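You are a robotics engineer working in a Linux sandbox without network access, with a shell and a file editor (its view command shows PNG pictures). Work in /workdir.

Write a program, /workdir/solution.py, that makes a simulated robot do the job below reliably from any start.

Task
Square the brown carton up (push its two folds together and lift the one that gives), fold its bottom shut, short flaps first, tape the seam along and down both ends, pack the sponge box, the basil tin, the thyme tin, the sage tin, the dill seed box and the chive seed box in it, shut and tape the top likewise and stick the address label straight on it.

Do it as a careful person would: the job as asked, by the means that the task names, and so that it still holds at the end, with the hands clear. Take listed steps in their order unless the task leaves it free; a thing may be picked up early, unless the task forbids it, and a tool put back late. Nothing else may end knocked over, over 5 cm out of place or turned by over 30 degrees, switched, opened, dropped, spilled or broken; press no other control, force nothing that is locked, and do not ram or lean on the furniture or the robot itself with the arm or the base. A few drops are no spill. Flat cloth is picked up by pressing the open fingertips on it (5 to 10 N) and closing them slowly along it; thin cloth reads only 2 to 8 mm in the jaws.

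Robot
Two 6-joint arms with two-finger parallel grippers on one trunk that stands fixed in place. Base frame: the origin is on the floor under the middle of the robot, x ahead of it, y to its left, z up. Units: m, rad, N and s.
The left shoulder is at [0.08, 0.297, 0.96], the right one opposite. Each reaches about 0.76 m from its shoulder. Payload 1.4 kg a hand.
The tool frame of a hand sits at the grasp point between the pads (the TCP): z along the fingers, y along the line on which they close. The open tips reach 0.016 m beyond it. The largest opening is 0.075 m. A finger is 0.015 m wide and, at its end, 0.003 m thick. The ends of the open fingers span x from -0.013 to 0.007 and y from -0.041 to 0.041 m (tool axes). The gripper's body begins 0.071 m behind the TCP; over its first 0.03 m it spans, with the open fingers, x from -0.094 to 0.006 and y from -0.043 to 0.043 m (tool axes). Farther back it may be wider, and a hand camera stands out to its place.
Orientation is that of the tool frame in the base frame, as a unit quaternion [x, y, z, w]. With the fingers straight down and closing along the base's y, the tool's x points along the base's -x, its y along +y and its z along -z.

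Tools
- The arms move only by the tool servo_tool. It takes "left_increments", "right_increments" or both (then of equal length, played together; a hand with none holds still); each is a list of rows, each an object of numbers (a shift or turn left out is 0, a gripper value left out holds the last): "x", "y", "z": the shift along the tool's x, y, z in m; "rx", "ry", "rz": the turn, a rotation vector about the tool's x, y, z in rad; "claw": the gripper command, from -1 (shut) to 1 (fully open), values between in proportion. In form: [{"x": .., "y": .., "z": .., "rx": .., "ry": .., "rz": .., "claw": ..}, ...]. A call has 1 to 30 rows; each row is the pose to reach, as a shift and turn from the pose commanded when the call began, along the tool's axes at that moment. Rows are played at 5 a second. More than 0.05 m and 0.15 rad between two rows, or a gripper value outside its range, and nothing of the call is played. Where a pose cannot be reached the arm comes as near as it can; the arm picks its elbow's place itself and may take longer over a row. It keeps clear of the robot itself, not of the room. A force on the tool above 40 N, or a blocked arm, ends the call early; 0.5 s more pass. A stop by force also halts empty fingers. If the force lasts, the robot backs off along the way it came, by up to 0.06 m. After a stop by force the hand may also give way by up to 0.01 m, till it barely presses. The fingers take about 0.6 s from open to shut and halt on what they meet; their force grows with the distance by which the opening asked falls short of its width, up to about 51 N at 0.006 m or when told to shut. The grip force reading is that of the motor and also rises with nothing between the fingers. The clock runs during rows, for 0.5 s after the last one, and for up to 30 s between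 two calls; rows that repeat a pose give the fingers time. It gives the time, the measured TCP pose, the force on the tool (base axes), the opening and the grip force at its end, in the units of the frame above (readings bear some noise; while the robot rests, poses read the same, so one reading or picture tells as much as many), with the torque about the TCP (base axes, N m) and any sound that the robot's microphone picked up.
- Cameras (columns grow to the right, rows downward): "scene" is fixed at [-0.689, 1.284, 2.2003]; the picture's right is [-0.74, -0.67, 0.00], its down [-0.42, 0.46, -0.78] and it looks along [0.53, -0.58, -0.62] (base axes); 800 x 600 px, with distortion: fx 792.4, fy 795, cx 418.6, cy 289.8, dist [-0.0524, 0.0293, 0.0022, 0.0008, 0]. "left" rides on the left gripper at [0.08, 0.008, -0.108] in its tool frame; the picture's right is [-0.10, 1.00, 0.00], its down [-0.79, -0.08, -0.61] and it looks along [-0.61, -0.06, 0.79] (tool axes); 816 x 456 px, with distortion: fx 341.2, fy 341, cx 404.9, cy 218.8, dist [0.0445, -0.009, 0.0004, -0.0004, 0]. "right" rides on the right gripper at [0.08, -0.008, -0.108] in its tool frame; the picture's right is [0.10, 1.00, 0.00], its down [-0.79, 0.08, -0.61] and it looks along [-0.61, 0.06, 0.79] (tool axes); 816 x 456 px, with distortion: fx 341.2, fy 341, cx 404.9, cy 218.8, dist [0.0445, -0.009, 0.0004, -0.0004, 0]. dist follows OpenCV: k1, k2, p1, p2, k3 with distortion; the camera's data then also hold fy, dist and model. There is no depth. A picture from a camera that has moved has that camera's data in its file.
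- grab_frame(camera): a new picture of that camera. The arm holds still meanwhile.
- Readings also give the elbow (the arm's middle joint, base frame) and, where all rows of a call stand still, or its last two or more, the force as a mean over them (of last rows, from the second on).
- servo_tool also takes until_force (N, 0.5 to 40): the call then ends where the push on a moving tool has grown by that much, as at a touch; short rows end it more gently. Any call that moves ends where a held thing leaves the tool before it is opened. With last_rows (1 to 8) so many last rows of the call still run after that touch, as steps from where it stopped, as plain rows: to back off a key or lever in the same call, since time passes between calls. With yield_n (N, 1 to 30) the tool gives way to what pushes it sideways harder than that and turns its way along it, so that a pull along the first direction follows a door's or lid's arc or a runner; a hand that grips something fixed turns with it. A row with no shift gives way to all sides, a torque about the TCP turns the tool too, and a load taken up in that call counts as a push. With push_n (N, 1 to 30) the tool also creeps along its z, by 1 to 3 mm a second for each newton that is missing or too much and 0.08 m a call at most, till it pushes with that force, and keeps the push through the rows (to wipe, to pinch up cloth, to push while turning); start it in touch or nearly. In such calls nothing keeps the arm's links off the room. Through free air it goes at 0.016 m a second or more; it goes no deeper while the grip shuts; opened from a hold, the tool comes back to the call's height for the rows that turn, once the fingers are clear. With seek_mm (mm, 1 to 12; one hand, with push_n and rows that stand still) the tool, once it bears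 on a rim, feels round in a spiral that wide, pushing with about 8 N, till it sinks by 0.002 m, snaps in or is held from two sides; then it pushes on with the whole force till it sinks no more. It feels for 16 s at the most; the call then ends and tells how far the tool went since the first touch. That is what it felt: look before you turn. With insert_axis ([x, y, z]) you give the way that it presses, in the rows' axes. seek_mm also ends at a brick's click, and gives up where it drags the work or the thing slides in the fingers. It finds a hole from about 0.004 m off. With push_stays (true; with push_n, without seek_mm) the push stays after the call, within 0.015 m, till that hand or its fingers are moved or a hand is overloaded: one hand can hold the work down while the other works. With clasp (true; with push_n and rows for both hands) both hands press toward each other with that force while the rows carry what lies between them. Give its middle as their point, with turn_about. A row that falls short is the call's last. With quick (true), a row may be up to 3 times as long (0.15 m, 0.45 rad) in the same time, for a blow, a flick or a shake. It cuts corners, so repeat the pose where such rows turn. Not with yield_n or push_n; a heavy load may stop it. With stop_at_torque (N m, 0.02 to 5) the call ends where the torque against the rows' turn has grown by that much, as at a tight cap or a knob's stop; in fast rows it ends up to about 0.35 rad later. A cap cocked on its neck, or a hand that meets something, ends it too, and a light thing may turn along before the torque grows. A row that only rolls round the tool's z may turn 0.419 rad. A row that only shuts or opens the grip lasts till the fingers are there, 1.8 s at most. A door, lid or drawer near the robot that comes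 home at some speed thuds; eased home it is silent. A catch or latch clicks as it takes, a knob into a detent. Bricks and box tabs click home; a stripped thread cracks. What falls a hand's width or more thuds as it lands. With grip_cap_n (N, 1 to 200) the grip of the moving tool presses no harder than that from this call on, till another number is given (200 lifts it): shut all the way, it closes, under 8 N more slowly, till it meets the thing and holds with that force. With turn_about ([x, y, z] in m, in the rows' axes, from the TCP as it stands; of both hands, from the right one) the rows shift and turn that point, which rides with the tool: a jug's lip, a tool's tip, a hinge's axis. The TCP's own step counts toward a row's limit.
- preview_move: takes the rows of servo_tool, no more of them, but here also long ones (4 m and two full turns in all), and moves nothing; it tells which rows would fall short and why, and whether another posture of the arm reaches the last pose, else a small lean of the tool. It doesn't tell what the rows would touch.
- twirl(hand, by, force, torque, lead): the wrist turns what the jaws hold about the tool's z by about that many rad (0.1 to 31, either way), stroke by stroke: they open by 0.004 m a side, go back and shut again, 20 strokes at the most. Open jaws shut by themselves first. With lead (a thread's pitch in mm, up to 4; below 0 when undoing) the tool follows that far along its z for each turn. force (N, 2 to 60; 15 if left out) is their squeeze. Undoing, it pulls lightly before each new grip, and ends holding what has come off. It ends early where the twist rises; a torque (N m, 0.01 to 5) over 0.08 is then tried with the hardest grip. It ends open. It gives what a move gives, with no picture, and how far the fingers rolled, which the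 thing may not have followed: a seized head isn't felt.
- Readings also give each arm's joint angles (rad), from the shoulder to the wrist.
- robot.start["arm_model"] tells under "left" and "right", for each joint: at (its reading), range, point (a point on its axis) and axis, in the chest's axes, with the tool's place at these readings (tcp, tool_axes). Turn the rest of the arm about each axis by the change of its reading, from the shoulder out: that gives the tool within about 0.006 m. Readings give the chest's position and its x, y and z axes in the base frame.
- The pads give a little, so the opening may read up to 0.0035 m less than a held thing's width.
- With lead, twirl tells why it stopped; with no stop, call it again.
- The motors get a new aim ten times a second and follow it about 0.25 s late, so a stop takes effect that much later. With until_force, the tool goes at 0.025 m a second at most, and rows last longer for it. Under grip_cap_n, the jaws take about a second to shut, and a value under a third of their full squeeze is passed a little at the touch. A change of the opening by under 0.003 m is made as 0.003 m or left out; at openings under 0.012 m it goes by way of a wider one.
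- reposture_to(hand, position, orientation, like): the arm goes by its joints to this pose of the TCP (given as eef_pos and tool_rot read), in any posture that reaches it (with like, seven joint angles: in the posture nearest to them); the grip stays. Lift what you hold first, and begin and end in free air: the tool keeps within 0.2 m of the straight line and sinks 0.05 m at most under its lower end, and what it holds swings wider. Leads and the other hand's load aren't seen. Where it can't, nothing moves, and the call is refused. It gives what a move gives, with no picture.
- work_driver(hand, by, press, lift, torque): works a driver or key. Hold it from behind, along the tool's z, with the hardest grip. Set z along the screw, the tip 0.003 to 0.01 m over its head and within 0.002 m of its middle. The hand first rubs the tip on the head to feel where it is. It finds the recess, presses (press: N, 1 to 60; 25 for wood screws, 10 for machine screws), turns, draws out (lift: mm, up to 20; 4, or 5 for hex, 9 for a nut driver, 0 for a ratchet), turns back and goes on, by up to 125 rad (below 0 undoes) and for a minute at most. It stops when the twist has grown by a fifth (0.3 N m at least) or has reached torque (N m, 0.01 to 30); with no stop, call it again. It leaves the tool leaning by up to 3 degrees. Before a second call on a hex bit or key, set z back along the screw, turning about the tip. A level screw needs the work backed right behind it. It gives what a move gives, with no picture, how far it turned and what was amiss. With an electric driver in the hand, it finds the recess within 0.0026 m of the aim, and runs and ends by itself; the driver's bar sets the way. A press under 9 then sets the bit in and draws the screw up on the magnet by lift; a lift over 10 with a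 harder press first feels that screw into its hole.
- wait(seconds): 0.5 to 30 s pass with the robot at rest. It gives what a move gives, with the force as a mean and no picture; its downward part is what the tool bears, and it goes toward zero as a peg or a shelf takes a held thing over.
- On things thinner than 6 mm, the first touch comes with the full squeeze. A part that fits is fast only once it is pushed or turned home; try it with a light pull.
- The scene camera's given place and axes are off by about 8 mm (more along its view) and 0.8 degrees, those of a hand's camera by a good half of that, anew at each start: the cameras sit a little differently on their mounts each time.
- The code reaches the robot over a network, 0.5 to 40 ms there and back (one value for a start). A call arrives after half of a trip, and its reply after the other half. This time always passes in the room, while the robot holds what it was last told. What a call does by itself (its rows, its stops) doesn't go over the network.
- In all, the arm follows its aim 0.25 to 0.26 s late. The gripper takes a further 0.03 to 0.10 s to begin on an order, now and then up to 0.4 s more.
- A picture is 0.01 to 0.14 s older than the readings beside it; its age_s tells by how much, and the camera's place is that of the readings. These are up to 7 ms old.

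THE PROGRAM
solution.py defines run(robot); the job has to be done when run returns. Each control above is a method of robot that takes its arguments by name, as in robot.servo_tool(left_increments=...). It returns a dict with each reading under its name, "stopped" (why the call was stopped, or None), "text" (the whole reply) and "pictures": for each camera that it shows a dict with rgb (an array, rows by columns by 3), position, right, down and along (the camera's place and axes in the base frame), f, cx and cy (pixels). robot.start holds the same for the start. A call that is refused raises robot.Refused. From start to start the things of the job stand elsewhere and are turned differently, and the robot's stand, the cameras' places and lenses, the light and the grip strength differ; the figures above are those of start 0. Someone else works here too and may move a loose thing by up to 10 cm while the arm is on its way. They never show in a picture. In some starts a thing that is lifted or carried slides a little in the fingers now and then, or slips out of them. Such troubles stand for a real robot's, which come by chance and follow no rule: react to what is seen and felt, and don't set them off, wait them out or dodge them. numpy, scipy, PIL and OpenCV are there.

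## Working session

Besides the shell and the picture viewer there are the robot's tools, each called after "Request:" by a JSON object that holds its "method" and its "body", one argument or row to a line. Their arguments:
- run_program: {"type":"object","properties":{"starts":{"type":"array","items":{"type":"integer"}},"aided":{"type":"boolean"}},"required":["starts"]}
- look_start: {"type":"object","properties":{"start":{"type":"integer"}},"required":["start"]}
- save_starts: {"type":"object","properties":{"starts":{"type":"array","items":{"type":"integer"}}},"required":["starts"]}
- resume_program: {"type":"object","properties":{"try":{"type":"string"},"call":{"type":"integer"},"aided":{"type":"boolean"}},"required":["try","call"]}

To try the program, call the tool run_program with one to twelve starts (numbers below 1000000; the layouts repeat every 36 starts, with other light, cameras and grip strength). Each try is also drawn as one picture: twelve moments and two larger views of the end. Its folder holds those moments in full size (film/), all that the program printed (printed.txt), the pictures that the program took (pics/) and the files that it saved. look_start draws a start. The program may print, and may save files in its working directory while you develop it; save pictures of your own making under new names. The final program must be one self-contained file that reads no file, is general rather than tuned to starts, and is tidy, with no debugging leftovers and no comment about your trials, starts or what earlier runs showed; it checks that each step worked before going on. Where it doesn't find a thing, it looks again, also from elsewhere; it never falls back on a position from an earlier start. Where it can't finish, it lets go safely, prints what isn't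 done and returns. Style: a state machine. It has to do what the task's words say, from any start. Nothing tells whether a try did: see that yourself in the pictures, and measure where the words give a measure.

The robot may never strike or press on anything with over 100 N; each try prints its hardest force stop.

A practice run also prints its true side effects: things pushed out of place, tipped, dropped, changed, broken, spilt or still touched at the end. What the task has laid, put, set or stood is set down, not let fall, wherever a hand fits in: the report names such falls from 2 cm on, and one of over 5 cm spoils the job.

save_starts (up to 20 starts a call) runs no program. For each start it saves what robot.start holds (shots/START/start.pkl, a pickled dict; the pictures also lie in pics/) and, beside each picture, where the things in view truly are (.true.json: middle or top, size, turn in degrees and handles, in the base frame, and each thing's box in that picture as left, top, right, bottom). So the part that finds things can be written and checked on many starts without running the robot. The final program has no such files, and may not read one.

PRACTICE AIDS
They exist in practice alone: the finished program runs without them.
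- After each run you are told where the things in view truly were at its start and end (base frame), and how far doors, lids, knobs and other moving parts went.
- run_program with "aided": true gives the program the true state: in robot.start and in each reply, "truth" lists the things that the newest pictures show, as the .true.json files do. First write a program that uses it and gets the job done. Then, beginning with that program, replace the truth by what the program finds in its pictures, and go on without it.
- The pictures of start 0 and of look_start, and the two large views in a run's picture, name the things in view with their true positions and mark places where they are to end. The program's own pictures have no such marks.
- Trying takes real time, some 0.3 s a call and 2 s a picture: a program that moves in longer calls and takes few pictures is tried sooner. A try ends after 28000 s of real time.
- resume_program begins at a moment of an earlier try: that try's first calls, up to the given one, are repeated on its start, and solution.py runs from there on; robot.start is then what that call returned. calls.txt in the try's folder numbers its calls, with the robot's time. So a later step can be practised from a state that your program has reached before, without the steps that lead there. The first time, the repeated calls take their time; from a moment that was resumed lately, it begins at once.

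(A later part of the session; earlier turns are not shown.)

```bash
cd /workdir; cat src/h_job.py
```

```text
# ------------------------------------------------------------------ the job

class State(Enum):
    SURVEY = 'find the things'
    SQUARE = 'square the carton up'
    STAND = 'stand it bottom up'
    FOLD_SHORT = 'fold the short flaps'
    FOLD_LONG = 'fold the long flaps'
    TAPE = 'tape the seam'
    TURN = 'turn the carton upright'
    PACK = 'pack the goods'
    RETURN_GUN = 'put the tape gun back'
    LABEL = 'stick the label on'
    DONE = 'done'


class Job:
    """Each state looks at the work and, unless it finds its step done, acts and comes round to look again."""

    def __init__(self, rig, bench, eyes):
        self.rig, self.bench, self.eyes = rig, bench, eyes
        self.hold = None
        self.packed = []
        self.squeeze = 20

    # ---- helpers

    def commands(self, frame, touches):
        return {hand: self.rig.poised(hand, frame @ T, frame[:3, :3] @ force) for hand, (T, force) in touches.items()}

    def work(self, frame, *touches, **options):
        self.rig.move(*(self.commands(frame, touch) for touch in touches), **options)

    def reach(self, frame, touches, opening=0.0):
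        """Bring the hands through free air to these touches, and make sure that the carton is still there."""
        for hand, T in self.commands(frame, touches).items():
            self.rig.travel(hand, T, opening)
        self.eyes.confirm_carton(touches)

    def room(self, hand, poses, ignore):
        """How freely a hand can take these poses, up to what is enough."""
        joints = [inverse(hand, T) for T in poses]
        return min(min(0.015, 0.1 * margin, self.rig.clearance(hand, q, 0.04, ignore)) for q, margin in joints)

    def expect(self, **changes):
        self.bench.set_carton(replace(self.bench.carton, **changes))

    def site(self, carton, yaws, touches, held=()):
        """The best place for a carton, turned by one of the yaws, for these touches and with the gun held so."""
        rig, yaws = self.rig, rad(yaws)
        height = 0 if carton.lie is Lie.TUBE else carton.crease[2, 3] - TABLE
        low, high = carton.bounds
        outline = balls(np.unique(np.r_[grid(np.linspace(low[0], high[0], 7), (low[1], high[1]), (0.004, high[2])),
                                        grid((low[0], high[0]), np.linspace(low[1], high[1], 9), (0.004, high[2]))], axis=0))
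        poses = [(hand, raised(T, height), NO_LOAD) for touch in touches for hand, (T, _) in touch.items()]
        poses += [(RIGHT, raised(G, height) @ TAPING_HOLD, carried(inv(TAPING_HOLD), GUN_SHAPE)) for G in held]
        things = rig.around(('carton', 'table'))
        others = rig.around(('carton', 'table', 'gun')) if held else things

        def worth(place):
            ring = carried(place, outline)
            rooms = [rig.gaps(ring, things).min(), self.bench.on_the_table(ring) + 0.05]
            if min(rooms) < 0.002:
                return min(rooms) - 1
            arms = {}
            for hand, T, load in poses:
                q, margin = inverse(hand, place @ T)
                if margin < -0.4:
                    return margin
                arms[hand] = rig.shape(hand, q, 0.0)
                rooms += [0.1 * margin, rig.gaps(np.r_[arms[hand], carried(place @ T, load)], others).min()]
                if len(load):
                    rooms.append(between(arms[LEFT], arms[RIGHT]))
            rooms = np.minimum(rooms, 0.02)
            return rooms.min() + rooms.mean() - 0.01 * norm(apart(place, carton.place) * vec(1, 0.1))

        if min(yaws) - 0.1 < yaw_of(carton.place) < max(yaws) + 0.1:
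            staying = worth(carton.place) + 0.008
        else:
            staying = -np.inf
        if staying > 0.04:
            return carton.place
        places = grid(np.arange(0.32, 0.58, 0.03), np.arange(-0.18, 0.23, 0.03), yaws)
        x, y, yaw = max(places, key=lambda place: worth(standing_at(*place)))
        best = max((standing_at(x + dx, y + dy, yaw) for dx, dy in grid(*[(-0.012, 0, 0.012)] * 2)), key=worth)
        return carton.place if staying >= worth(best) else best

    def shove(self, goal):
        """Slide the standing carton between the fingertips to another place; false if it is there already."""
        carton = self.bench.carton
        if goal is carton.place:
            return False
        start, end = carton.crease, replace(carton, place=goal).crease
        self.reach(start, at_ends(0.025, height=0.005))
        self.work(start, at_ends(force=3), speed=0.04, dwell=1)
        self.rig.move(*(self.commands(blend(start, end, t), at_ends(force=3)) for t in np.linspace(0, 1, 7)[1:]),
                      speed=0.05, turn=0.25, dwell=2)
        self.expect(place=goal)
        self.work(end, at_ends(0.025, height=0.005), speed=0.05)
        return True

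    def settle(self, yaws, touches, held=()):
        """Bring the standing carton to where these touches can be made; gives the frame of its upper crease."""
        if self.shove(self.site(self.bench.carton, yaws, touches, held)):
            self.eyes.find_carton()
        return self.bench.carton.crease

    def recover(self, trouble):
        """Come clear after a step that failed, lay down what is still held, and look at what became of the things."""
        rig, bench = self.rig, self.bench
        if isinstance(trouble, Slipped) and self.hold is not None:
            G = rig.at(RIGHT) @ inv(self.hold)
            self.release_gun(standing_at(G[0, 3], G[1, 3], yaw_of(G), GUN_HEIGHT))
        for hand in HANDS:
            rig.back_off(hand)
        if self.hold is not None:
            self.park_gun()
        if bench.carton:
            self.eyes.find_carton()

    # ---- squaring and standing up

    def square(self):
        tube = self.eyes.find_carton()
        if tube.opening > rad(72):
            return State.STAND
        if tube.opening < rad(10):
            self.drag(self.site(tube, (-10, 0, 10), SQUARING))
        self.open_up(self.bench.carton)
        return State.SQUARE

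    def drag(self, goal):
        start = self.bench.carton.place
        if goal is start:
            return
        self.reach(start, on_flat(0.05))
        self.work(start, on_flat(0.015), on_flat(0.009, 6), speed=0.06, dwell=2)
        self.rig.move(*(self.commands(blend(start, goal, t), on_flat(0.009, 6)) for t in (0.33, 0.67, 1)),
                      speed=0.04, turn=0.2, dwell=2)
        self.expect(place=goal)
        self.work(goal, on_flat(0.05))
        self.eyes.find_carton()

    def open_up(self, tube):
        """Push the folds together, then lay the tube over the other way so that it springs back to square."""
        C, start = tube.place, tube.opening * (tube.opening > rad(10))
        goal = self.site(replace(tube, place=C @ pose(-0.12 * Y), opening=rad(150)), (-10, 0, 10), SQUARED)
        self.reach(C, at_folds(start, gap=0.008, height=0.05))
        self.work(C, at_folds(start, gap=0.008), speed=0.05)
        self.work(C, at_folds(start, gap=-0.003), speed=0.02, dwell=1)
        self.work(C, at_folds(start, 5), speed=0.03, dwell=1)
        if not start:
            self.break_open(C)
        easing = ((35, 14, 0), (45, 10, 0), (55, 7, 0.15), (65, 5, 0.4), (75, 3, 1))
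        self.rig.move(*(self.commands(blend(C, goal, part), at_folds(rad(angle), force))
                        for angle, force, part in easing if rad(angle) > start), speed=0.04, turn=0.3, dwell=1)

        def over(angle, inward=0.0, down=0.0, gap=0.0):
            return {RIGHT: (at_folds(rad(angle), gap=gap, height=1.5 * gap)[RIGHT][0], vec(0, inward, -down))}

        self.work(goal, over(88, 3, 3), over(88, 3, 10), speed=0.04, dwell=1)
        self.work(goal, *({LEFT: at_folds(0, gap=gap, height=height)[LEFT]} for gap, height in ((0.04, 0.04), (0.12, 0.12), (0.24, 0.2))))
        self.work(goal, over(100, 2, 9), over(112, 1, 7), over(125, 0, 5), over(140, 0, 4), over(150, 0, 3), speed=0.05, dwell=10)
        self.work(goal, *(over(angle, gap=0.003) for angle in (135, 120, 105, 90, 75)), over(75, gap=0.03), speed=0.06)
        self.expect(place=goal, opening=rad(85))

    def break_open(self, C):
        """Squeeze the flat carton and lift one fold; if it gives, the fingertips come nearer to each other."""
        def span():
            return norm(np.subtract(*(apply(self.rig.at(hand), FINGERTIP) for hand in HANDS)))

        self.work(C, at_folds(rad(3), 12), at_folds(rad(5), self.squeeze), speed=0.03, dwell=3)
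        flat = span()
        self.work(C, *(at_folds(rad(angle), self.squeeze) for angle in (10, 18)), at_folds(rad(26), 18), speed=0.04, dwell=2)
        if flat - span() < 0.004:
            self.work(C, at_folds(rad(14), 12), at_folds(0, 6), at_folds(0, gap=0.008), speed=0.05)
            self.squeeze += 2
            raise Trouble('the folds did not give')

    def stand(self):
        rig, carton = self.rig, self.bench.carton
        if carton.lie is Lie.BOTTOM_UP:
            return State.FOLD_SHORT
        lying = carton.place @ pose(-Y * 0.076 * np.cos(carton.opening))
        goal = self.site(replace(carton, lie=Lie.BOTTOM_UP), FOLDING_YAWS, FOLDING)

        def worth(way):
            reach, tip, pinch, turn = flipping(*way, lying, goal)
            return self.room(way[0], reach + tip + turn, ('carton',)) - 0.01 * way[1]

        hand, slant = max(itertools.product(HANDS, rad((30, 45, 60))), key=worth)
        reach, tip, pinch, turn = flipping(hand, slant, lying, goal)
        rig.travel(OTHER[hand], REST[OTHER[hand]])
        rig.travel(hand, reach[0], 0.04)
        self.eyes.confirm_carton([hand])
        try:
            rig.follow(hand, reach[1], *tip, speed=0.05)
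            rig.follow(hand, pinch, speed=0.03, opening={hand: 0}, dwell=3, grip_cap_n=200)
            rig.follow(hand, *turn, speed=0.08, dwell=1)
            rig.follow(hand, raised(turn[-1], -0.028), speed=0.03, dwell=1)
        finally:
            rig.grip(hand, 0.04)
            rig.follow(hand, rig.aim[hand] @ pose(-Z * 0.05))
            self.eyes.find_carton(Carton(goal, Lie.BOTTOM_UP, carton.opening), carton)
        return State.STAND

    # ---- folding

    def fold_short(self):
        if self.bench.carton.flaps[1::2].min() > rad(78):
            return State.FOLD_LONG
        B = self.settle(FOLDING_YAWS, FOLDING)
        self.reach(B, on_short_flaps(0, gap=0.025))
        self.work(B, *(on_short_flaps(a, 4) for a in rad(np.linspace(0, 160, 17))), speed=0.06)
        self.rig.wait(8)
        self.work(B, *(on_short_flaps(a) for a in rad(np.linspace(160, 60, 11))), on_short_flaps(rad(60), gap=0.03), speed=0.06)
        self.expect(flaps=rad((0, 86, 0, 86)))
        self.eyes.find_carton()
        return State.FOLD_SHORT

    def fold_long(self):
        flaps = self.bench.carton.flaps
        if flaps[::2].min() > rad(40):
            return State.TAPE
        B = self.settle(FOLDING_YAWS, FOLDING)
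        for hand in (RIGHT, LEFT):
            if flaps[2 if hand == RIGHT else 0] <= rad(40):
                self.fold_flap(B, hand, beside_folded=hand == LEFT or flaps[0] > rad(40))
        self.eyes.find_carton()
        return State.FOLD_LONG

    def fold_flap(self, B, hand, beside_folded):
        """Fold one long flap down while the other hand keeps the carton from sliding."""
        other, stop = OTHER[hand], -0.015 if beside_folded else 0.035

        def folding(angle, pressed=True):
            radius = 0.061 - angle / 9000
            push = 4.4 * min(1, angle / 12) * vec(np.cos(rad(angle)), 0, -np.sin(rad(angle)) - 0.3) * pressed
            return {hand: on_long_flap(hand, rad(angle), radius, -8 * Z if angle == 90 and pressed else push),
                    other: on_long_flap(other, rad(1.6 * push[0]) * (stop > 0), stop, push * X, gap=0.002 * (angle == 90))}

        self.reach(B, {other: on_long_flap(other, 0, max(stop, 0.01), gap=0.022), hand: on_long_flap(hand, 0, 0.061, gap=0.022)})
        self.work(B, {other: on_long_flap(other, 0, stop, gap=0.015)})
        self.work(B, *map(folding, (0, 6, 12, 20, 30, 45, 60, 75, 88, 90)), speed=0.04)
        self.rig.wait(7)
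        self.work(B, *({hand: folding(angle, False)[hand]} for angle in (80, 65, 50, 35, 20)),
                  {other: on_long_flap(other, 0, max(stop, 0.01), gap=0.022), hand: on_long_flap(hand, rad(15), 0.075, gap=0.02)}, speed=0.06)
        flaps = self.bench.carton.flaps.copy()
        flaps[2 if hand == RIGHT else 0] = rad(52)
        self.expect(flaps=flaps)

    # ---- taping

    def take_gun(self, hold):
        rig = self.rig
        for _ in range(3):
            G = self.bench.gun
            rig.travel(RIGHT, raised(G @ hold, 0.07), 0.05)
            if apart(self.eyes.find_gun(), G)[0] < 0.015:
                break
        G = self.bench.gun
        rig.follow(RIGHT, raised(G @ hold, 0.045), G @ hold, speed=0.05, dwell=1)
        rig.grip(RIGHT, 0)
        if abs(rig.width(RIGHT) - HANDLE_WIDTH) > 0.005:
            rig.grip(RIGHT, 0.05)
            raise Trouble('the hand missed the tape gun')
        self.hold, rig.loads[RIGHT] = hold, carried(inv(hold), GUN_SHAPE)
        self.bench.set_gun(None)
        return G

    def put_gun(self, G):
        rig, hold = self.rig, self.hold
        rig.follow(RIGHT, bearing(raised(G, 0.003), hold), speed=0.05)
        rig.follow(RIGHT, G @ hold, speed=0.03, dwell=1)
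        self.release_gun(G)

    def release_gun(self, G):
        self.hold, self.rig.loads[RIGHT] = None, NO_LOAD
        self.bench.set_gun(G)
        self.rig.grip(RIGHT, 0.05)
        self.rig.follow(RIGHT, raised(self.rig.aim[RIGHT], 0.07))
        self.eyes.find_gun()

    def park_gun(self):
        park = parked(self.bench.station)
        self.rig.travel(RIGHT, bearing(raised(park, 0.05), self.hold), speed=0.15)
        self.put_gun(park)

    def move_gun(self, goal):
        """Carry the gun low over its board to another place on it."""
        way = [raised(blend(self.bench.gun, goal, t), height) for t in (0, 0.5, 1) for height in (0, 0.04)]
        start = self.take_gun(max(CARRYING_HOLDS, key=lambda hold: self.room(RIGHT, [G @ hold for G in way], ('gun', 'board'))))
        self.rig.follow(RIGHT, *(bearing(raised(blend(start, goal, t), 0.03), self.hold) for t in np.linspace(0, 1, 5)), speed=0.07)
        self.put_gun(goal)

    def tape(self):
        rig, bench = self.rig, self.bench
        if bench.carton.flaps.min() > rad(80):
            return State.TURN if bench.carton.lie is Lie.BOTTOM_UP else State.RETURN_GUN
        park = parked(bench.station)
        if apart(bench.gun, park)[1] > rad(20):
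            self.move_gun(park)
        B = self.settle((48, 56, 64), [astride(), on_corner()], TAPING)
        G = self.take_gun(TAPING_HOLD)
        rig.follow(RIGHT, bearing(raised(G, 0.06), self.hold), speed=0.08)
        rig.travel(RIGHT, bearing(B @ on_seam(-0.16, 0.03), self.hold), speed=0.15)
        self.reach(B, astride(0.09), 0.055)
        self.hold = self.eyes.find_hold(self.hold)
        rig.loads[RIGHT] = carried(inv(self.hold), GUN_SHAPE)
        self.lay_tape(B)
        rig.travel(LEFT, REST[LEFT])
        self.park_gun()
        self.eyes.find_carton()
        return State.TAPE

    def lay_tape(self, B):
        """Roll the tape up one short wall, along the seam and down the other, then cut it."""
        rig = self.rig

        def gun(along, height, lean=0, push=NO_FORCE):
            return {RIGHT: bearing(B @ on_seam(along, height, lean), self.hold, B[:3, :3] @ push)}

        def left(touch):
            return self.commands(B, touch)

        rig.move(gun(-0.16, -0.05), speed=0.08)
        self.work(B, astride(0.06), astride(0.01), astride(force=-20 * Z), speed=0.05, dwell=2)
        self.expect(flaps=rad([90] * 4))
        rig.move(gun(-0.14, -0.06), gun(-0.125, -0.06, 0, 6.5 * Y) | left(astride(force=-20 * Z - 4 * Y)), speed=0.04, dwell=2)
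        rig.move(gun(-0.125, -0.008, 0, 6.5 * Y), speed=0.03, dwell=1)
        rig.move(gun(-0.128, -0.004) | left(astride(force=-20 * Z)), gun(-0.128, 0.012), gun(-0.108, 0.018),
                 gun(-0.102, 0.0115, 0, -7 * Z), speed=0.04, dwell=1)
        rig.move(gun(-0.05, 0.0115, 0, -7 * Z), speed=0.03, dwell=1)
        self.work(B, astride(0.06), speed=0.06)
        rig.travel(LEFT, left(on_corner(0.025))[LEFT], 0)
        self.work(B, on_corner(force=2), on_corner(force=20), speed=0.06, dwell=2)
        rig.move(gun(0.03, 0.0115, 26, -7 * Z), gun(0.105, 0.0115, 52, -7 * Z), speed=0.05, turn=0.3, dwell=1)
        rig.move(gun(0.11, 0.014, 52), gun(0.129, 0.012, 52), gun(0.13, -0.008, 52), gun(0.125, -0.012, 52, -5.5 * Y), speed=0.04, dwell=1)
        rig.move(gun(0.125, -0.066, 52, -5.5 * Y), speed=0.03, dwell=1)
        for lean in (40, 33):
            rig.move(gun(0.125, -0.066, lean, -5.5 * Y), speed=0.04, turn=0.25, dwell=2)
        rig.move(gun(0.135, -0.066, 36), gun(0.155, -0.04, 40), speed=0.05)
        self.work(B, on_corner(force=2), speed=0.05, dwell=1)
        rig.move(gun(0.15, 0.035, 45) | left(on_corner(0.04)), gun(0.03, 0.045, 26), gun(-0.08, 0.05), speed=0.09)

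    def return_gun(self):
        distance, angle = apart(self.bench.gun, self.bench.station)
        if distance < 0.02 and angle < rad(12):
            return State.LABEL
        self.move_gun(self.bench.station)
        return State.RETURN_GUN

    # ---- turning over and packing

    def turn(self):
        carton = self.bench.carton
        if carton.lie is Lie.UPRIGHT:
            return State.PACK
        if carton.lie is Lie.BOTTOM_UP:
            self.settle((-8, 0, 8), TURNING)
            self.swing(*FIRST_QUARTER, Lie.ON_SIDE, 0.013)
        else:
            self.swing(*SECOND_QUARTER, Lie.UPRIGHT, -0.035)
        return State.TURN

    def swing(self, start, top, end, lie, travel):
        """Lift the carton on an off-centre axle, let it swing by a quarter turn and set it down."""
        carton = self.bench.carton
        C = carton.place
        self.reach(C, on_axle(*start, gap=0.02))
        try:
            self.work(C, on_axle(*start, force=8), speed=0.05, dwell=1)
            self.work(C, *(on_axle(*np.add(start, np.subtract(top, start) * t), force=8) for t in (0.35, 0.7, 1)),
                      speed=0.04, turn=0.3, dwell=4)
            self.work(C, on_axle(*end, force=8), speed=0.035, dwell=2)
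            self.work(C, on_axle(*end, gap=0.02), speed=0.05)
        finally:
            self.eyes.find_carton(Carton(C @ pose(X * travel), lie, carton.opening), carton)

    def pack(self):
        waiting = [ware for ware in WARES if ware not in self.packed]
        if not waiting:
            return State.FOLD_SHORT
        if not self.packed:
            self.settle((-35, -20, -5), PACKING)
            self.rig.travel(RIGHT, REST[RIGHT])
        self.stow(waiting[0], self.pick(waiting[0]))
        self.eyes.find_carton()
        return State.PACK

    def pick(self, ware):
        """Take a ware by its top with the left hand; gives the hand's lean."""
        rig, opening, ideal = self.rig, min(JAW, ware.size[1] + 0.022), packing_lean(np.mean(ware.along))
        ways = grid(rad(np.arange(0, 360, 45 if ware.round else 180)), ideal + rad((-25, -15, -8, 0, 8)))
        for _ in range(3):
            place = self.bench.wares[ware.name]

            def worth(way):
                q, margin = inverse(LEFT, place @ pose(R=Rz(way[0])) @ on_ware(ware, way[1]))
                room = rig.clearance(LEFT, q, opening, ('table', 'tray', ware.name))
                return 3 * min(margin, 0.15) + 40 * min(room, 0.012) - 0.02 * abs(q[5]) - 0.3 * abs(way[1] - ideal)

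            turn, lean = max(ways, key=worth)
            grasp = pose(R=Rz(turn)) @ on_ware(ware, lean)
            rig.travel(LEFT, raised(place @ grasp, 0.06), opening)
            if apart(self.eyes.find_ware(ware), place)[0] < 0.015:
                break
        T = self.bench.wares[ware.name] @ grasp
        rig.follow(LEFT, raised(T, 0.035), T, speed=0.06, dwell=1)
        rig.grip(LEFT, 0, force=15)
        if abs(rig.width(LEFT) - ware.size[1]) > 0.005:
            rig.grip(LEFT, opening)
            raise Trouble(f'the hand missed the {ware.name}')
        rig.loads[LEFT] = balls(inv(grasp)[:3, 3], ware.size[2] / 2 + 0.005)
        rig.follow(LEFT, raised(T, 0.06))
        self.bench.forget(ware.name)
        return lean

    def stow(self, ware, lean):
        rig, floor = self.rig, raised(self.bench.carton.place, 0.008)
        boxes, held = shaft(floor) + rig.around(('carton', 'table')), inv(on_ware(ware, lean))
        rig.loads[LEFT], load = NO_LOAD, rig.loads[LEFT]

        def fitted(across, along, height, room, hold):
            T = floor @ in_carton(ware, lean, across, along, height)
            T = rig.eased(LEFT, T, held[:3, 3], boxes, ware.size[1] + 0.006, room, hold)
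            thing = inv(floor) @ T @ held
            return raised(T, height + abs(thing[2, :3]) @ ware.size / 2 - thing[2, 3])

        over = max(0.048, ware.base + 0.014)
        way = [fitted(0, 0.023, height, 0.012, 0.3) for height in (0.19, 0.14, 0.1, over + 0.015)]
        down = [fitted(ware.across, ware.along[0], over, 0.005, 1)]
        down += [fitted(ware.across, along, ware.base + 0.003, 0.005, 2) for along in ware.along]
        rig.loads[LEFT] = load
        rig.travel(LEFT, way[0])
        rig.loads[LEFT] = NO_LOAD
        try:
            rig.follow(LEFT, *way[1:], speed=0.08)
            rig.follow(LEFT, *down, speed=0.04, dwell=1)
            rig.grip(LEFT, ware.size[1] + 0.008)
            self.packed.append(ware)
            rig.follow(LEFT, raised(down[-1], 0.03), way[-1], speed=0.05)
            if ware is WARES[0]:
                rig.grip(LEFT, 0)
                rig.follow(LEFT, *(rig.eased(LEFT, floor @ T, FINGERTIP, boxes, 0.0, 0.005, 2) for T in MAKING_ROOM), speed=0.04)
        finally:
            rig.follow(LEFT, *way[2::-1])



    # ---- labelling

    def label(self):
        rig = self.rig
        B = self.settle((-10, 0, 10), LABELLING)
        L = self.eyes.find_label()
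        if L is None:
            return State.DONE
        rig.travel(RIGHT, L @ on_label(-0.035, 0.004), 0.024)
        rig.follow(RIGHT, L @ on_label(), speed=0.04, dwell=1)
        rig.follow(RIGHT, L @ on_label(0.003, 0.009), speed=0.02, dwell=2, opening={RIGHT: 0.01})
        rig.follow(RIGHT, L @ on_label(0.005, 0.012), speed=0.02, dwell=1)
        rig.grip(RIGHT, 0, force=20)
        rig.follow(RIGHT, L @ on_label(0.008, 0.035), L @ on_label(0.02, 0.07), L @ on_label(0.02, 0.15), speed=0.04)
        self.lay_label(B)
        return State.LABEL

    def lay_label(self, B):
        """Set the hanging end down, lay the rest after it, and hold it down while the jaws let go."""
        rig = self.rig
        self.reach(B, smoothing(0.13, 0.06))
        rig.follow(RIGHT, B @ unrolling(52, 0.065), speed=0.1)
        rig.follow(RIGHT, B @ unrolling(52, 0.035), speed=0.06, dwell=3)
        B = B @ self.eyes.find_hanging_label(B)
        rig.follow(RIGHT, B @ unrolling(52, 0.02), *(B @ unrolling(slope) for slope in (52, 42, 30, 20, 10, 2)), speed=0.035, dwell=1)
        self.work(B, smoothing(0.047, 0.02), smoothing(0.047, force=4), speed=0.06, dwell=1)
        self.work(B, smoothing(-0.005, force=4), speed=0.04, dwell=1)
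        rig.follow(RIGHT, B @ unrolling(2, 0.004), opening={RIGHT: 0.01}, dwell=3)
        rig.follow(RIGHT, B @ pose(-0.04 * Y) @ unrolling(2, 0.004), speed=0.03)
        rig.follow(RIGHT, B @ pose(-0.1 * Y) @ unrolling(2, 0.04))
        self.work(B, smoothing(-0.048, force=4), speed=0.04, dwell=2)
        self.work(B, smoothing(-0.048, 0.05), speed=0.06)
```

```bash
cd /workdir; cat dev2/over.py dev2/x2.py dev2/x3.py dev2/mk.sh dev2/lg.sh dev2/fk.sh dev2/ed.py dev/call.sh; cat dev/fm.py dev/sm.py; ls runs | tail -20
```

```text
# ---- development overlay
import pickle,glob,time,os,sys,traceback
np.set_printoptions(precision=4, suppress=True, linewidth=200)
V=vec; SH=-1
class DevRig(Rig):
    keep=False
    def __init__(s,robot):
        s.truth={}; s.fresh={}; s.n=0; s.marks=[]; s.verbose=False; Rig.__init__(s,robot); s.note(robot.start); s.fake=type(robot).__name__=='Fake'
    def note(s,r):
        for t in r.get('truth') or []:
            s.truth[t['name']]=t
    def play(s,rows,*a,**k):
        where=[f for f in traceback.extract_stack() if f.name not in ('play','move','follow','work','travel','reach','grip')][-1]
        m={h:min(s.margin(h,r[h]) for r in rows[::3]+rows[-1:]) for h in rows[0]}
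        for h in m:
            if m[h]<-0.03 and s.fake: print('  limit',h,round(m[h],2),where.name,where.lineno)
        if s.fake:
            for h in rows[0]:
                g=min((s.gap(h,r[h]) for r in rows[::2]+rows[-1:]),key=lambda x:x[1])
                if g[1]<2: print('  gap',h,g,where.name,where.lineno)
        try: Rig.play(s,rows,*a,**k)
        finally:
            s.note(s.reply); log(s,where)
        if s.reply.get('sound'): print('[sound',round(s.reply['clock']),s.reply['sound'],where.name,end='] ')
    def grip(s,h,opening,**k):
        Rig.grip(s,h,opening,**k); f=sys._getframe(1)
        if s.fake and opening==0 and f.f_code.co_name in ('take_gun','pick'):
            s.robot.w[h]=f.f_locals['ware'].size[1] if 'ware' in f.f_locals else 0.022; s.reply=s.robot.rep()
    def pic(s,c,tag=''):
        r=s.robot.grab_frame(camera=c); s.note(r); p=r['pictures'][c]
        if c in HANDS:
            C=s.at(c)@camera_mount(c,s.errors[c]); p=dict(p,position=C[:3,3],right=C[:3,0],down=C[:3,1],along=C[:3,2])
        p['hands']={h:(s.at(h),s.width(h)) for h in HANDS}; p['truth']=r.get('truth'); p['cam']=c; p['tag']=str(tag); s.n+=1; s.fresh={t['name']:t for t in r.get('truth') or []}
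        s.keep and pickle.dump(p,open('shot%02d.pkl'%s.n,'wb')); return p
    def picture(s,h):
        if s.fake: return dict(rgb=np.zeros((4,4,3),np.uint8),f=341,fy=341,cx=400,cy=220,dist=[0]*5)
        r=s.robot.grab_frame(camera=h); s.note(r); s.fresh={t['name']:t for t in r.get('truth') or []}; return r['pictures'][h]
    def gap(s,h,T,ignore=('carton','table','tray','gun','board')):
        sp=s.shape(h,inverse(h,T)[0]); d={n:s.gaps(sp,[b]).min() for n,b in s.obstacles.items() if not n.startswith(ignore) and not n.endswith(('tin','box'))}
        n=min(d,key=d.get); return n,round(d[n]*1e3)
def brief(truth):
    d={x['name']:x for x in truth or []}
    o=' '.join(n.replace('brown carton ','').replace(' flap','').replace(' bottom','B').replace(' top','T').replace(' wall','W').replace('front','f').replace('back','b').replace('left','l').replace('right','r')+'%.0f'%x['now'] for n,x in sorted(d.items()) if 'now' in x)
    for n in ('brown carton','green tape gun','address label'):
        c=d.get(n)
        if c: o+=f" |{n.split()[-1]} {c['centre']} {c['yaw']:.0f} {c['tilt']}"
    return o
def log(g,where):
    with open('log.txt','a') as f:
        r=g.reply; f.write(f"{r['clock']:.1f} {where.name}:{where.lineno} {brief(r.get('truth'))} "+' '.join(f"{h[0]}{(apply(g.at(h),FINGERTIP)*1e3).round().astype(int).tolist()}F{np.round(g.force(h)).astype(int).tolist()}w{g.width(h)*1e3:.0f}" for h in HANDS)+(' STOP '+r['stopped'] if r['stopped'] else '')+'\n')
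def lookat(h,eye,target,roll):
    f=unit(V(*target)-V(*eye)); return pose(eye,axes(f,np.cross(Z+1e-3*X,f))@Rz(roll))@inv(camera_mount(h))
def peek(g,h,eye,target,tag=''):
    other=g.standing(OTHER[h]); best=[]
    for a in np.arange(0,6.28,0.2):
        T=lookat(h,eye,target,a)@camera_mount(h)@pose(R=Rx(-0.3))@inv(camera_mount(h)); q,m=inverse(h,T)
        best.append((min(m-0.08,0)*3+min(g.clearance(h,q,other=other),0.04)*10-0.02*norm(q-inverse(h,g.aim[h])[0]),a,T))
    sc,a,T=max(best,key=lambda x:x[0]); g.travel(h,T); return g.pic(h,tag)
def frozen(v): return dict(png=cv2.imencode('.png',v.rgb)[1],hand=v.hand,q=v.q,opening=v.opening,other_arm=v.other_arm,lens=v.lens,dist=v.dist,pose=v.pose)
def plain(c): return c and (c.place,c.lie.name,c.opening,c.flaps)
def record(eyes,kind,views,**k):
    g=eyes.rig
    if g.fake: return
    eyes.count=getattr(eyes,'count',0)+1; b=eyes.bench
    pickle.dump(dict(kind=kind,clock=g.reply['clock'],views=[frozen(v) for v in views],truth=g.truth,fresh=list(getattr(g,'fresh',{})),carton=plain(b.carton),gun=b.gun,station=b.station,at={h:g.at(h) for h in HANDS},errors=g.errors,**k),open('look%03d_%s.pkl'%(eyes.count,kind),'wb'))
class TruthEyes(Eyes):
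    def round_carton(s,c):
        lo,hi=c.bounds; return s.look(apply(c.place,(lo+hi)/2),0.36,{h:(135+SIDE[h]*0.5*deg(yaw_of(c.place)),45) for h in HANDS})
    def find_label(s):
        L=s.bench.station@LABEL_ON_FEEDER
        if getattr(s,'stuck',0): return s.find_carton() and None
        v=s.look(L[:3,3],0.22,{RIGHT:(190,60)}); record(s,'label',v); s.stuck=1; return L
    def find_hanging_label(s,B):
        v=[s.snap(h) for h in HANDS]; record(s,'hanging',v,B=B); return pose()
    def fresh(s,name):
        if name not in s.rig.fresh: s.rig.pic('scene',name)
        return s.rig.truth.get(name)
    def find_carton(s,*guesses):
        old=(guesses or [s.bench.carton])[0]
        s.bench.set_carton(old); views=s.round_carton(old)
        if s.rig.fake: s.bench.set_carton(old); print(' at',old.lie.name,old.place[:2,3].round(3),deg(yaw_of(old.place)).round()); return old
        s.fresh('brown carton'); t=s.rig.truth; c=t['brown carton']; now=lambda n,d=0: rad(t['brown carton '+n]['now']) if 'brown carton '+n in s.rig.fresh else d
        z,tilt=c['centre'][2],c['tilt']; opening=now('left wall',now('right wall',np.pi-now('back wall',np.pi-old.opening))); yaw=wrap(rad(c['yaw']+90),np.pi); P=standing_at(*c['centre'][:2],yaw)
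        if tilt<20: new=Carton(P,Lie.TUBE,opening)
        elif tilt>160: new=Carton(P@pose((0,SH*0.0762*np.cos(opening),0)),Lie.ON_SIDE,opening)
        elif z>0.83: new=Carton(P@pose((0.0762,SH*0.0762*np.cos(opening),0)),Lie.BOTTOM_UP,opening,V(*[now(n+' bottom flap',d) for n,d in zip(('back','left','front','right'),old.flaps)]))
        else: new=Carton(P@pose((-0.0762,SH*0.0762*np.cos(opening),0)),Lie.UPRIGHT,opening,V(*[now(n+' top flap',d) for n,d in zip(('front','left','back','right'),old.flaps)]))
        if 0: print('  centre check',(apply(inv(new.place),(V(*c['centre'])+t['brown carton back wall']['centre'])/2)*1e3).round()[:2])
        g=s.rig; g.verbose and print(' seen',new.lie.name,new.place[:2,3].round(3),deg(yaw_of(new.place)).round(),'off',(apply(inv(old.place),new.place[:3,3])*1e3).round()[:2],'open',deg(opening).round(),deg(new.flaps).round())
        s.bench.set_carton(new); record(s,'carton',views,guesses=[plain(c) for c in guesses or [old]]); return new
    def confirm_carton(s,hands): record(s,'confirm',[s.snap(h) for h in hands])
    def find_gun(s):
        if not s.rig.fake:
            v=[s.snap(RIGHT)]; t=s.fresh('green tape gun'); record(s,'gun',v)
            if t:
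                G=standing_at(*t['centre'][:2],rad(t['yaw']),GUN_HEIGHT); 0 and print(' gun off',(apply(inv(s.bench.gun),G[:3,3])*1e3).round(),round(deg(apart(G,s.bench.gun)[1])),t['tilt']); s.bench.set_gun(G)
        return s.bench.gun
    def find_hold(s,H):
        if s.rig.fake: return H
        v=[s.snap(h) for h in HANDS]; t=s.fresh('green tape gun'); T=s.rig.at(RIGHT); record(s,'hold',v,hold=H)
        def res(x):
            G=T@inv(H)@pose((x[0],0,x[1]),Ry(x[2])); return np.r_[G[:3,3]-t['centre'],apply(G,(-0.093,-0.017,0))-t['handles'][0],0.06*(np.arccos(G[2,2])-rad(t['tilt']))]
        r=least_squares(res,np.zeros(3)); x=r.x; 0 and print('  hold',(x*(1e3,1e3,57.3)).round(1),'res',(r.fun*1e3).round(1))
        return H if norm(r.fun)>0.02 else inv(pose((x[0],0,x[1]),Ry(x[2])))@H
    def find_ware(s,ware):
        if not s.rig.fake:
            v=[s.snap(LEFT)]; t=s.fresh(ware.name); record(s,'ware',v,ware=ware.name,guess=s.bench.wares[ware.name]); s.bench.set_ware(ware,standing_at(*t['centre'][:2],rad(t['yaw']),t['centre'][2]))
        return s.bench.wares[ware.name]
def furnish(job,start):
    sys.path.insert(0,'/workdir/dev'); from lay import layout
    d=layout(start); b=job.bench; p=pickle.load(open('/workdir/dev/posters.pkl','rb'))[start]; b.set_poster(standing_at(*p))
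    L=d.get('address label',dict(centre=[0.45,-0.5],yaw=-90)); b.set_station(standing_at(*L['centre'][:2],rad(L['yaw']+90),GUN_HEIGHT)@pose((0.005,0.137,0))); b.set_gun(b.station)
    W=[w for w in WARES if w.name in d]; A=V(*[w.on_tray for w in W]); P=V(*[d[w.name]['centre'][:2] for w in W]); a,q=A-A.mean(0),P-P.mean(0); yaw=np.arctan2((a[:,0]*q[:,1]-a[:,1]*q[:,0]).sum(),(a*q).sum())
    T=standing_at(*P.mean(0),yaw)@pose((*-A.mean(0),0)); b.set_tray(T)
    for w in WARES: t=d.get(w.name); b.set_ware(w,standing_at(*t['centre'][:2],rad(t['yaw']),t['centre'][2]) if t else T@pose((*w.on_tray,0.009+w.size[2]/2)))
    c=d.get('brown carton',dict(centre={5:[0.5,0.19],17:[0.42,0.06]}.get(start),yaw=-90)); b.set_carton(Carton(standing_at(*c['centre'][:2],rad(c['yaw']+90))))
    lo,hi=b.carton.bounds; b.stands_on_table(b.carton.place@pose((lo+hi)/2),(hi-lo)/2)
def begin(robot,start=13):
    g=DevRig(robot); b=Bench(g); job=Job(g,b,TruthEyes(g,b)); job.state=State.SQUARE
    if robot.start['clock']==0:
        t0=time.process_time()
        if g.fake: globals().update(find_tracks=lambda v:0,adjust=lambda v,t:(np.zeros((2,15)),0,0))
        table,views,marks=job.eyes.calibrate(); record(job.eyes,'survey',table+views,marks=marks); b.forget('unseen'); print('calibrated',round(g.reply['clock']),'cpu',round(time.process_time()-t0),'marks',np.shape(marks))
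        if not g.fake: pickle.dump(g.errors,open(f'/workdir/dev2/err{start}.pkl','wb'))
    elif os.path.exists(f'/workdir/dev2/err{start}.pkl'): e=pickle.load(open(f'/workdir/dev2/err{start}.pkl','rb')); g.calibrate([e[h] for h in HANDS])
    else: g.calibrate(np.array(ERR[start]))
    furnish(job,start)
    if robot.start['clock']>0:
        for f in sorted(glob.glob(f'/workdir/runs/*_start{start}/marks.pkl'),reverse=True):
            m=[x for x in pickle.load(open(f,'rb')) if abs(x['clock']-robot.start['clock'])<2.5 and np.allclose(x['pos'],robot.start['right_eef_pos'],atol=1e-2)]
            if m:
                m=min(m,key=lambda x:abs(x['clock']-robot.start['clock'])); g.aim={h:g.true(h,m['told'][h]) for h in HANDS}; g.truth={**m['truth'],**g.truth}; print(' resumed',f[14:17],m['tag']); g.loads=m['loads']
                if 'carton' in m:
                    b.set_carton(Carton(m['carton'][0],Lie[m['carton'][1]],*m['carton'][2:])); b.set_gun(m['gun']); job.hold=m['hold']; job.packed=[w for w in WARES if w.name in m['packed']]; job.state=State[m['state']]
                    for w in job.packed: b.forget(w.name)
                break
        else:
            f=sorted(glob.glob(f'/workdir/runs/*_start{start}/marks.pkl'))[-1]; m=[x for x in pickle.load(open(f,'rb')) if x['clock']<robot.start['clock']][-1]; g.truth={**m['truth'],**g.truth}
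            b.set_carton(Carton(m['carton'][0],Lie[m['carton'][1]],*m['carton'][2:])); b.set_gun(m['gun']); job.packed=[w for w in WARES if w.name in m['packed']]; job.state=State[m['state']]
            for w in job.packed: b.forget(w.name)
            print('no mark',robot.start['clock'],robot.start['right_eef_pos'],glob.glob(f'/workdir/runs/*_start{start}/marks.pkl')[:0])
    return job
def mark(job,tag):
    g=job.rig; c=job.bench.carton
    g.marks.append(pickle.loads(pickle.dumps(dict(tag=tag,clock=g.reply['clock'],pos=g.reply['right_eef_pos'],told={h:g.told(h,g.aim[h]) for h in HANDS},truth=g.truth,loads=g.loads,carton=(c.place,c.lie.name,c.opening,c.flaps),gun=job.bench.gun,hold=job.hold,packed=[w.name for w in job.packed],state=job.state.name)))); pickle.dump(g.marks,open('marks.pkl','wb')); print(tag,round(g.reply['clock']),end='; ',flush=True)
def drive(job,until,repeats=2):
    last=None; n=0
    for k in range(99):
        if job.state is not last: mark(job,job.state.name+str(k)); last=job.state; n=0
        n+=1
        if job.state in until or n>repeats+{State.PACK:6,State.TURN:2}.get(job.state,1): return
        try: job.state=getattr(job,job.state.name.lower())()
        except Trouble as e:
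            f=traceback.extract_tb(e.__traceback__); print('TROUBLE',round(job.rig.reply['clock']),e,[(x.name,x.lineno) for x in f[1:-2]]); job.recover(e); n-=0.5
def which(robot):
    if robot.start['clock']>0: return int(open('/workdir/dev2/start').read())
    for k in range(20):
        if np.allclose(pickle.load(open(f'/workdir/shots/{k}/start.pkl','rb'))['right_eef_pos'],robot.start['right_eef_pos'],atol=1e-3): return k
def run(robot):
    job=begin(robot,which(robot)); drive(job,[State.DONE],repeats=3)
    for h in HANDS: job.rig.travel(h,REST[h])
def run(robot):
    job=begin(robot,which(robot)); job.eyes.find_carton(); drive(job,[State.DONE],repeats=3)
    for h in HANDS: job.rig.travel(h,REST[h])
#!/bin/bash
cd /workdir; cat src/[a-z]_*.py dev/cached.py dev2/over.py "$@" > solution.py
#!/bin/bash
# dev2/lg.sh RUNDIRPREFIX [from] [to] : compact log
cat /workdir/runs/$1*/log.txt | awk -v a=${2:-0} -v b=${3:-1e9} '$1>=a && $1<=b' | sed 's/|label \[[^]]*\] -\?[0-9]* [0-9]* //; s/ [a-z][BT]-\?[01]\b//g; s/, /,/g; s/|carton /|c/; s/|gun /|g/' | cut -c1-230
#!/bin/bash
cd /workdir; export OMP_NUM_THREADS=1 OPENBLAS_NUM_THREADS=1; mkdir -p /tmp/fk
echo "$@" | tr ' ' '\n' | xargs -P2 -I{} sh -c 'python dev/fake.py {} 0 > /tmp/fk/{}.txt 2>&1'
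for k in "$@"; do echo -n "== $k $(grep -o "DONE[0-9]* [0-9]*" /tmp/fk/$k.txt | tail -1) "; sed "s,[A-Z_]*[0-9]\+ [0-9]\+; ,,g" /tmp/fk/$k.txt | grep -v "^ at\|MARK\|^clock\|^calib\|'feeder'.*label" | awk '{c[$0]++; if(c[$0]==1) print}' | head -8 | tr '\n' ';' | cut -c1-420; echo; done | grep -v '^$'
def sub(f,a,b):
    f='/workdir/'+f; s=open(f).read(); assert s.count(a)==1,(f,a,s.count(a)); open(f,'w').write(s.replace(a,b))
def between(f,a,z,b):
    f='/workdir/'+f; s=open(f).read(); assert s.count(a)==1,(f,a,s.count(a)); i=s.index(a); j=s.index(z,i+1) if z else len(s); open(f,'w').write(s[:i]+b+s[j:])
#!/bin/bash
# dev/call.sh RUN -> marks with call numbers
python - "$1" <<'P'
import sys,glob,pickle,re
r=sorted(glob.glob(f'/workdir/runs/{sys.argv[1]}*'))[-1]; L=open(r+'/calls.txt').read().splitlines()
for m in pickle.load(open(r+'/marks.pkl','rb')):
    print(m['tag'],m['clock'],[l[:60] for l in L if any(abs(float(x)-m['clock'])<0.11 for x in re.findall(r'\d+\.\d+',l)[:1])])
P
import sys,glob
from PIL import Image,ImageDraw
run=sorted(glob.glob(f'/workdir/runs/{sys.argv[1]}*'))[-1]; crop=tuple(map(int,sys.argv[2].split(','))); ks=list(map(int,sys.argv[3:])) or range(12)
fs=sorted(glob.glob(run+'/film/*.png')); w=400; ims=[]
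for k in ks:
    im=Image.open(fs[k]).convert('RGB').crop(crop); im=im.resize((w,int(im.height*w/im.width)),Image.BICUBIC); ImageDraw.Draw(im).text((3,3),fs[k].split('/')[-1],fill=(255,255,0)); ims.append(im)
c=min(4,len(ims)) if len(ims)!=6 else 3; h=ims[0].height; W=Image.new('RGB',(w*c,h*((len(ims)+c-1)//c)))
for i,im in enumerate(ims): W.paste(im,((i%c)*w,(i//c)*h))
W.save('/tmp/m.png')
import sys; sys.path.insert(0,'/workdir/dev')
from vis import *
import glob,argparse
from PIL import ImageDraw
a=argparse.ArgumentParser(); a.add_argument('run'); a.add_argument('ks',nargs='*',type=int); a.add_argument('-c',type=int,default=2); a.add_argument('-s',type=float,default=1.0); a.add_argument('-g',type=float,default=0.7); a.add_argument('-crop',type=int,nargs=4)
a=a.parse_args()
a.run='' if a.run=='.' else a.run
run=sorted(glob.glob(f'/workdir/runs/{a.run}*'))[-1].split('/')[-1]
ks=a.ks or sorted(int(f.split('shot')[-1][:-4]) for f in glob.glob(f'/workdir/runs/{run}/shot*.pkl'))
import os; os.path.exists('/tmp/m.png') and os.remove('/tmp/m.png')
ims=[]
for k in ks:
    p=shot(run,k); im=Image.fromarray((255*(p['rgb']/255.)**a.g).astype('uint8'))
    if p['cam']!='scene':
        if p['down'][2]>0: im=im.rotate(180)
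    elif a.crop: im=im.crop(a.crop); im=im.resize((int(im.width*456/im.height),456),Image.BICUBIC)
    else: im=im.resize((608,456),Image.LANCZOS)
    im=im.resize((int(im.width*a.s),int(im.height*a.s)),Image.LANCZOS); ImageDraw.Draw(im).text((3,3),f"{k} {p['cam']} {p.get('tag','')}",fill=(255,255,0)); ims.append(im)
w=max(i.width for i in ims); h=max(i.height for i in ims); W=Image.new('RGB',(w*a.c,h*((len(ims)+a.c-1)//a.c)))
for i,im in enumerate(ims): W.paste(im,((i%a.c)*w,(i//a.c)*h))
W.save('/tmp/m.png')
070_start12
070_start13
071_start12
071_start13
072_start12
073_start12
074_start12
075_start12
076_start12
077_start12
078_start12
079_start12
080_start12
081_start0
081_start2
081_start3
081_start5
082_start0
083_start0
084_start0
```

```bash
cd /workdir; dev2/lg.sh 084 940 1010; ls runs/084_start0 | head -80; cat runs/084_start0/printed.txt | cut -c1-1500
```

```text
941.6 stow:1479 bB90 bT7 bW93 fB90 lB90 rB90 rW87 |c[0.449,0.017,0.792] -93 90 l[342,20,804]F[1,-2,0]w50 r[294,-117,975]F[0,0,0]w74
943.6 stow:1481 bT7 bW93 fB90 lB90 lW87 |c[0.449,0.017,0.792] -93 90 l[372,40,828]F[6,-6,-1]w50 r[294,-117,975]F[0,0,0]w74
945.5 stow:1486 bT7 bW93 lW87 rW87 |c[0.449,0.017,0.792] -93 90 l[372,40,949]F[-4,3,-4]w50 r[294,-117,975]F[0,-1,0]w74
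955.4 look:828 bT7 bW93 lW87 rW87 |c[0.449,0.017,0.792] -93 90 l[303,157,971]F[0,0,2]w75 r[294,-117,975]F[1,0,0]w74
956.9 look:828 bT7 bW93 lW87 rW87 |c[0.449,0.017,0.792] -93 90 l[303,157,971]F[0,0,0]w75 r[298,-117,975]F[-2,2,-1]w74
962.2 fold_short:1252 bT7 bW93 lB90 lW87 |c[0.449,0.017,0.792] -93 90 l[348,160,895]F[1,0,0]w0 r[298,-118,975]F[-2,2,0]w74
965.4 fold_short:1252 bT7 lB90 lW87 rW87 |c[0.449,0.017,0.792] -93 90 l[348,160,895]F[0,1,0]w0 r[334,-122,897]F[-1,0,-2]w0
968.3 fold_short:1253 bT7 lB90 lT3 lW88 rB90 rT2 rW88 |c[0.449,0.017,0.792] -93 90 l[342,141,862]F[-1,4,5]w0 r[326,-104,865]F[0,-2,3]w0 STOP stopped in row 12 (right hand): the force on the tool passed its limit at 47 N (the readi
969.7 back_off:497 bT7 bW92 lW88 rB90 rT2 rW88 |c[0.449,0.018,0.792] -93 90 l[343,173,867]F[3,-2,0]w0 r[326,-102,865]F[-3,-5,4]w0
970.9 back_off:497 bT7 bW92 lW88 rB90 rT2 rW88 |c[0.449,0.018,0.792] -93 90 l[343,191,893]F[0,0,-2]w0 r[326,-102,865]F[-2,-4,2]w0
972.2 back_off:497 bT7 bW92 lW88 rB90 rW88 |c[0.449,0.018,0.792] -93 90 l[343,191,893]F[0,-1,-2]w0 r[329,-132,869]F[4,2,0]w0
973.4 back_off:497 bT7 lB90 lW88 rB90 rW88 |c[0.449,0.018,0.792] -93 90 l[343,191,893]F[0,0,-2]w0 r[332,-162,873]F[3,1,1]w0
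979.9 look:828 bT7 bW92 lW88 rB90 rW88 |c[0.449,0.018,0.792] -93 90 l[303,153,973]F[2,3,-1]w75 r[332,-162,873]F[2,1,0]w0
984.7 look:828 bT7 bW92 lW88 rW88 |c[0.449,0.018,0.792] -93 90 l[303,153,973]F[2,1,-1]w75 r[301,-113,972]F[2,-1,-1]w75
990.0 fold_short:1252 bT7 bW92 lB90 lW88 |c[0.449,0.018,0.792] -93 90 l[350,154,892]F[2,1,-2]w0 r[301,-113,972]F[2,0,-1]w75
993.1 fold_short:1252 bT7 lB90 lW88 rW88 |c[0.449,0.018,0.792] -93 90 l[350,154,892]F[1,0,0]w0 r[336,-113,895]F[-2,-1,0]w0
996.0 fold_short:1253 bT7 lB90 lT3 lW88 rB90 rT2 rW88 |c[0.448,0.016,0.792] -94 90 l[342,137,868]F[0,1,2]w0 r[329,-100,866]F[2,-1,3]w0 STOP stopped in row 11 (left hand): the force on the tool passed its limit at 43 N (the reading
997.3 back_off:497 bT7 bW92 lW88 rB90 rT2 rW88 |c[0.449,0.018,0.792] -94 90 l[345,170,874]F[3,0,1]w0 r[330,-97,867]F[2,0,0]w0
998.5 back_off:497 bT7 bW92 lW88 rB90 rT2 rW88 |c[0.449,0.018,0.792] -94 90 l[347,203,878]F[4,-1,0]w0 r[330,-97,867]F[3,0,1]w0
999.9 back_off:497 bT7 bW92 lW88 rB90 rW88 |c[0.449,0.018,0.792] -94 90 l[347,203,878]F[3,-1,-1]w0 r[333,-129,873]F[5,3,0]w0
1001.0 back_off:497 bT7 lB90 lW88 rB90 rW88 |c[0.449,0.018,0.792] -94 90 l[347,203,878]F[4,-1,-1]w0 r[335,-162,877]F[5,2,0]w0
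1007.7 look:828 bT7 lW88 rB90 rW88 |c[0.449,0.018,0.792] -94 90 l[301,154,974]F[-2,-1,1]w75 r[335,-162,877]F[3,1,-1]w0
calls.txt
film
film.png
log.txt
look001_carton.pkl
look002_carton.pkl
look003_confirm.pkl
look004_carton.pkl
look005_confirm.pkl
look006_carton.pkl
look007_confirm.pkl
look008_carton.pkl
look009_confirm.pkl
look010_carton.pkl
look011_confirm.pkl
look012_carton.pkl
look013_confirm.pkl
look014_confirm.pkl
look015_carton.pkl
look016_gun.pkl
look017_gun.pkl
look018_confirm.pkl
look019_carton.pkl
look020_gun.pkl
look021_confirm.pkl
look022_hold.pkl
look023_gun.pkl
look024_carton.pkl
look025_confirm.pkl
look026_carton.pkl
look027_confirm.pkl
look028_carton.pkl
look029_confirm.pkl
look030_carton.pkl
look031_confirm.pkl
look032_carton.pkl
look033_ware.pkl
look034_carton.pkl
look035_ware.pkl
look036_carton.pkl
look037_ware.pkl
look038_carton.pkl
look039_ware.pkl
look040_carton.pkl
look041_ware.pkl
look042_carton.pkl
look043_ware.pkl
look044_carton.pkl
look045_confirm.pkl
look046_carton.pkl
look047_confirm.pkl
look048_carton.pkl
look049_confirm.pkl
look050_carton.pkl
look051_confirm.pkl
look052_carton.pkl
look053_confirm.pkl
look054_carton.pkl
look055_confirm.pkl
look056_carton.pkl
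look057_confirm.pkl
look058_carton.pkl
look059_confirm.pkl
look060_carton.pkl
look061_confirm.pkl
look062_carton.pkl
marks.pkl
pics
printed.txt
solution.py
 resumed 082 SQUARE0
SQUARE0 162; STAND2 240; FOLD_SHORT4 281; FOLD_LONG6 345; TAPE8 412; TURN10 574; PACK13 668; FOLD_SHORT20 957; TROUBLE 968 stopped in row 12 (right hand): the force on the tool passed its limit at 47 N (the readings are from after the stop); the commanded pose is now the measured one [('fold_short', 1253), ('work', 1071), ('move', 369)]
TROUBLE 996 stopped in row 11 (left hand): the force on the tool passed its limit at 43 N (the readings are from after the stop); the commanded pose is now the measured one [('fold_short', 1253), ('work', 1071), ('move', 369)]
TROUBLE 1025 stopped in row 11 (left hand): the force on the tool passed its limit at 43 N (the readings are from after the stop); the commanded pose is now the measured one [('fold_short', 1253), ('work', 1071), ('move', 369)]
TROUBLE 1052 stopped in row 11 (left hand): the force on the tool passed its limit at 43 N (the readings are from after the stop); the commanded pose is now the measured one [('fold_short', 1253), ('work', 1071), ('move', 369)]
TROUBLE 1114 stopped in row 11 (left hand): the force on the tool passed its limit at 43 N (the readings are from after the stop); the commanded pose is now the measured one [('fold_short', 1253), ('work', 1071), ('move', 369)]
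TROUBLE 1171 stopped in row 11 (left hand): the force on the tool passed its limit at 42 N (the readings are from after the stop); the commanded pose is now the measured one [('fold_short', 1253), ('work', 1071), ('move', 369)]
TROUBLE 1198 stopped in row 11 (left hand): the force on the tool passed its limit at 44 N (the readings are from after the stop); the commanded pose is now the measured one [('fold_short', 1253), ('work', 1071), ('move', 369)]
```

```bash
cd /workdir; cat runs/084_start0/log.txt | awk '{s=""; for(i=3;i<=NF;i++) if($i ~ /^[a-z]T-?[0-9]/) s=s" "$i; if(s!=p){print $1,$2,s}; p=s}' | awk '$1>560 && $1<970' | head -70
```

```text
570.2 look:828 
574.4 look:828  lT-1
598.6 shove:1135  lT-1 rT1
599.9 shove:1138  rT1
609.4 look:828  lT-1
615.3 swing:1409  fT0 lT-1
621.3 swing:1409  lT-1 rT1
631.5 swing:1414  lT0 rT1
636.3 look:828  fT-1 lT0 rT1
644.1 swing:1409  bT8 fT-1 lT0 rT1
654.2 swing:1412  bT8 fT-1 lT1 rT1
677.6 shove:1133  bT8 lT1 rT1
682.9 shove:1138  bT7 lT1 rT1
689.2 look:828  bT7 fT-1 lT1 rT1
698.1 pack:1425  bT7 fT-1 lT1
704.5 pick:1444  lT1 rT1
715.5 stow:1474  bT7 fT-1 lT1 rT1
718.0 stow:1477  bT7 fT-1 lT1
721.0 stow:1478  bT7
724.6 stow:1481  bT7 fT-1 lT1
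734.3 stow:1486  bT7 fT-1 lT1 rT1
744.0 look:828  bT7 fT-1 lT1
748.4 look:828  bT7 fT-1 lT1 rT1
752.2 pick:1444  bT7 lT1 rT1
767.4 stow:1474  bT7 fT-1 lT1 rT1
770.0 stow:1477  bT7 fT-1 lT1
773.1 stow:1478  fT-1
777.0 stow:1481  bT7 fT-1 lT1
779.1 stow:1486  bT7 fT-1 lT1 rT1
793.8 pick:1444  bT7 lT1 rT1
806.0 stow:1474  bT7 fT-1 lT1 rT1
808.6 stow:1477  bT7 fT-1 lT1
813.1 stow:1478  fT-1
817.0 stow:1481  bT7 fT-1 lT1
819.1 stow:1486  bT7 fT-1 lT1 rT1
840.1 pick:1448  bT7 fT-1 rT1
844.4 pick:1454  bT7 fT-1 lT1 rT1
852.5 stow:1477  bT7 fT-1 lT1
856.0 stow:1478  fT-1
860.1 stow:1481  bT7 fT-1 lT1
862.2 stow:1486  bT7 fT-1 lT1 rT-2
882.1 pick:1444  bT7 lT1 rT-2
892.5 stow:1474  bT7 fT-1 lT1 rT-2
895.0 stow:1477  bT7 fT-1 lT1
897.5 stow:1478  fT-1
901.6 stow:1481  bT7 fT-1 lT1
903.5 stow:1486  bT7 fT-1 lT1 rT-2
937.6 stow:1477  bT7 fT-1 lT1
939.9 stow:1478  bT7
943.6 stow:1481  bT7 fT-1 lT1
945.5 stow:1486  bT7 fT-1 lT1 rT-1
968.3 fold_short:1253  bT7 lT3 rT2
969.7 back_off:497  bT7 lT1 rT2
```

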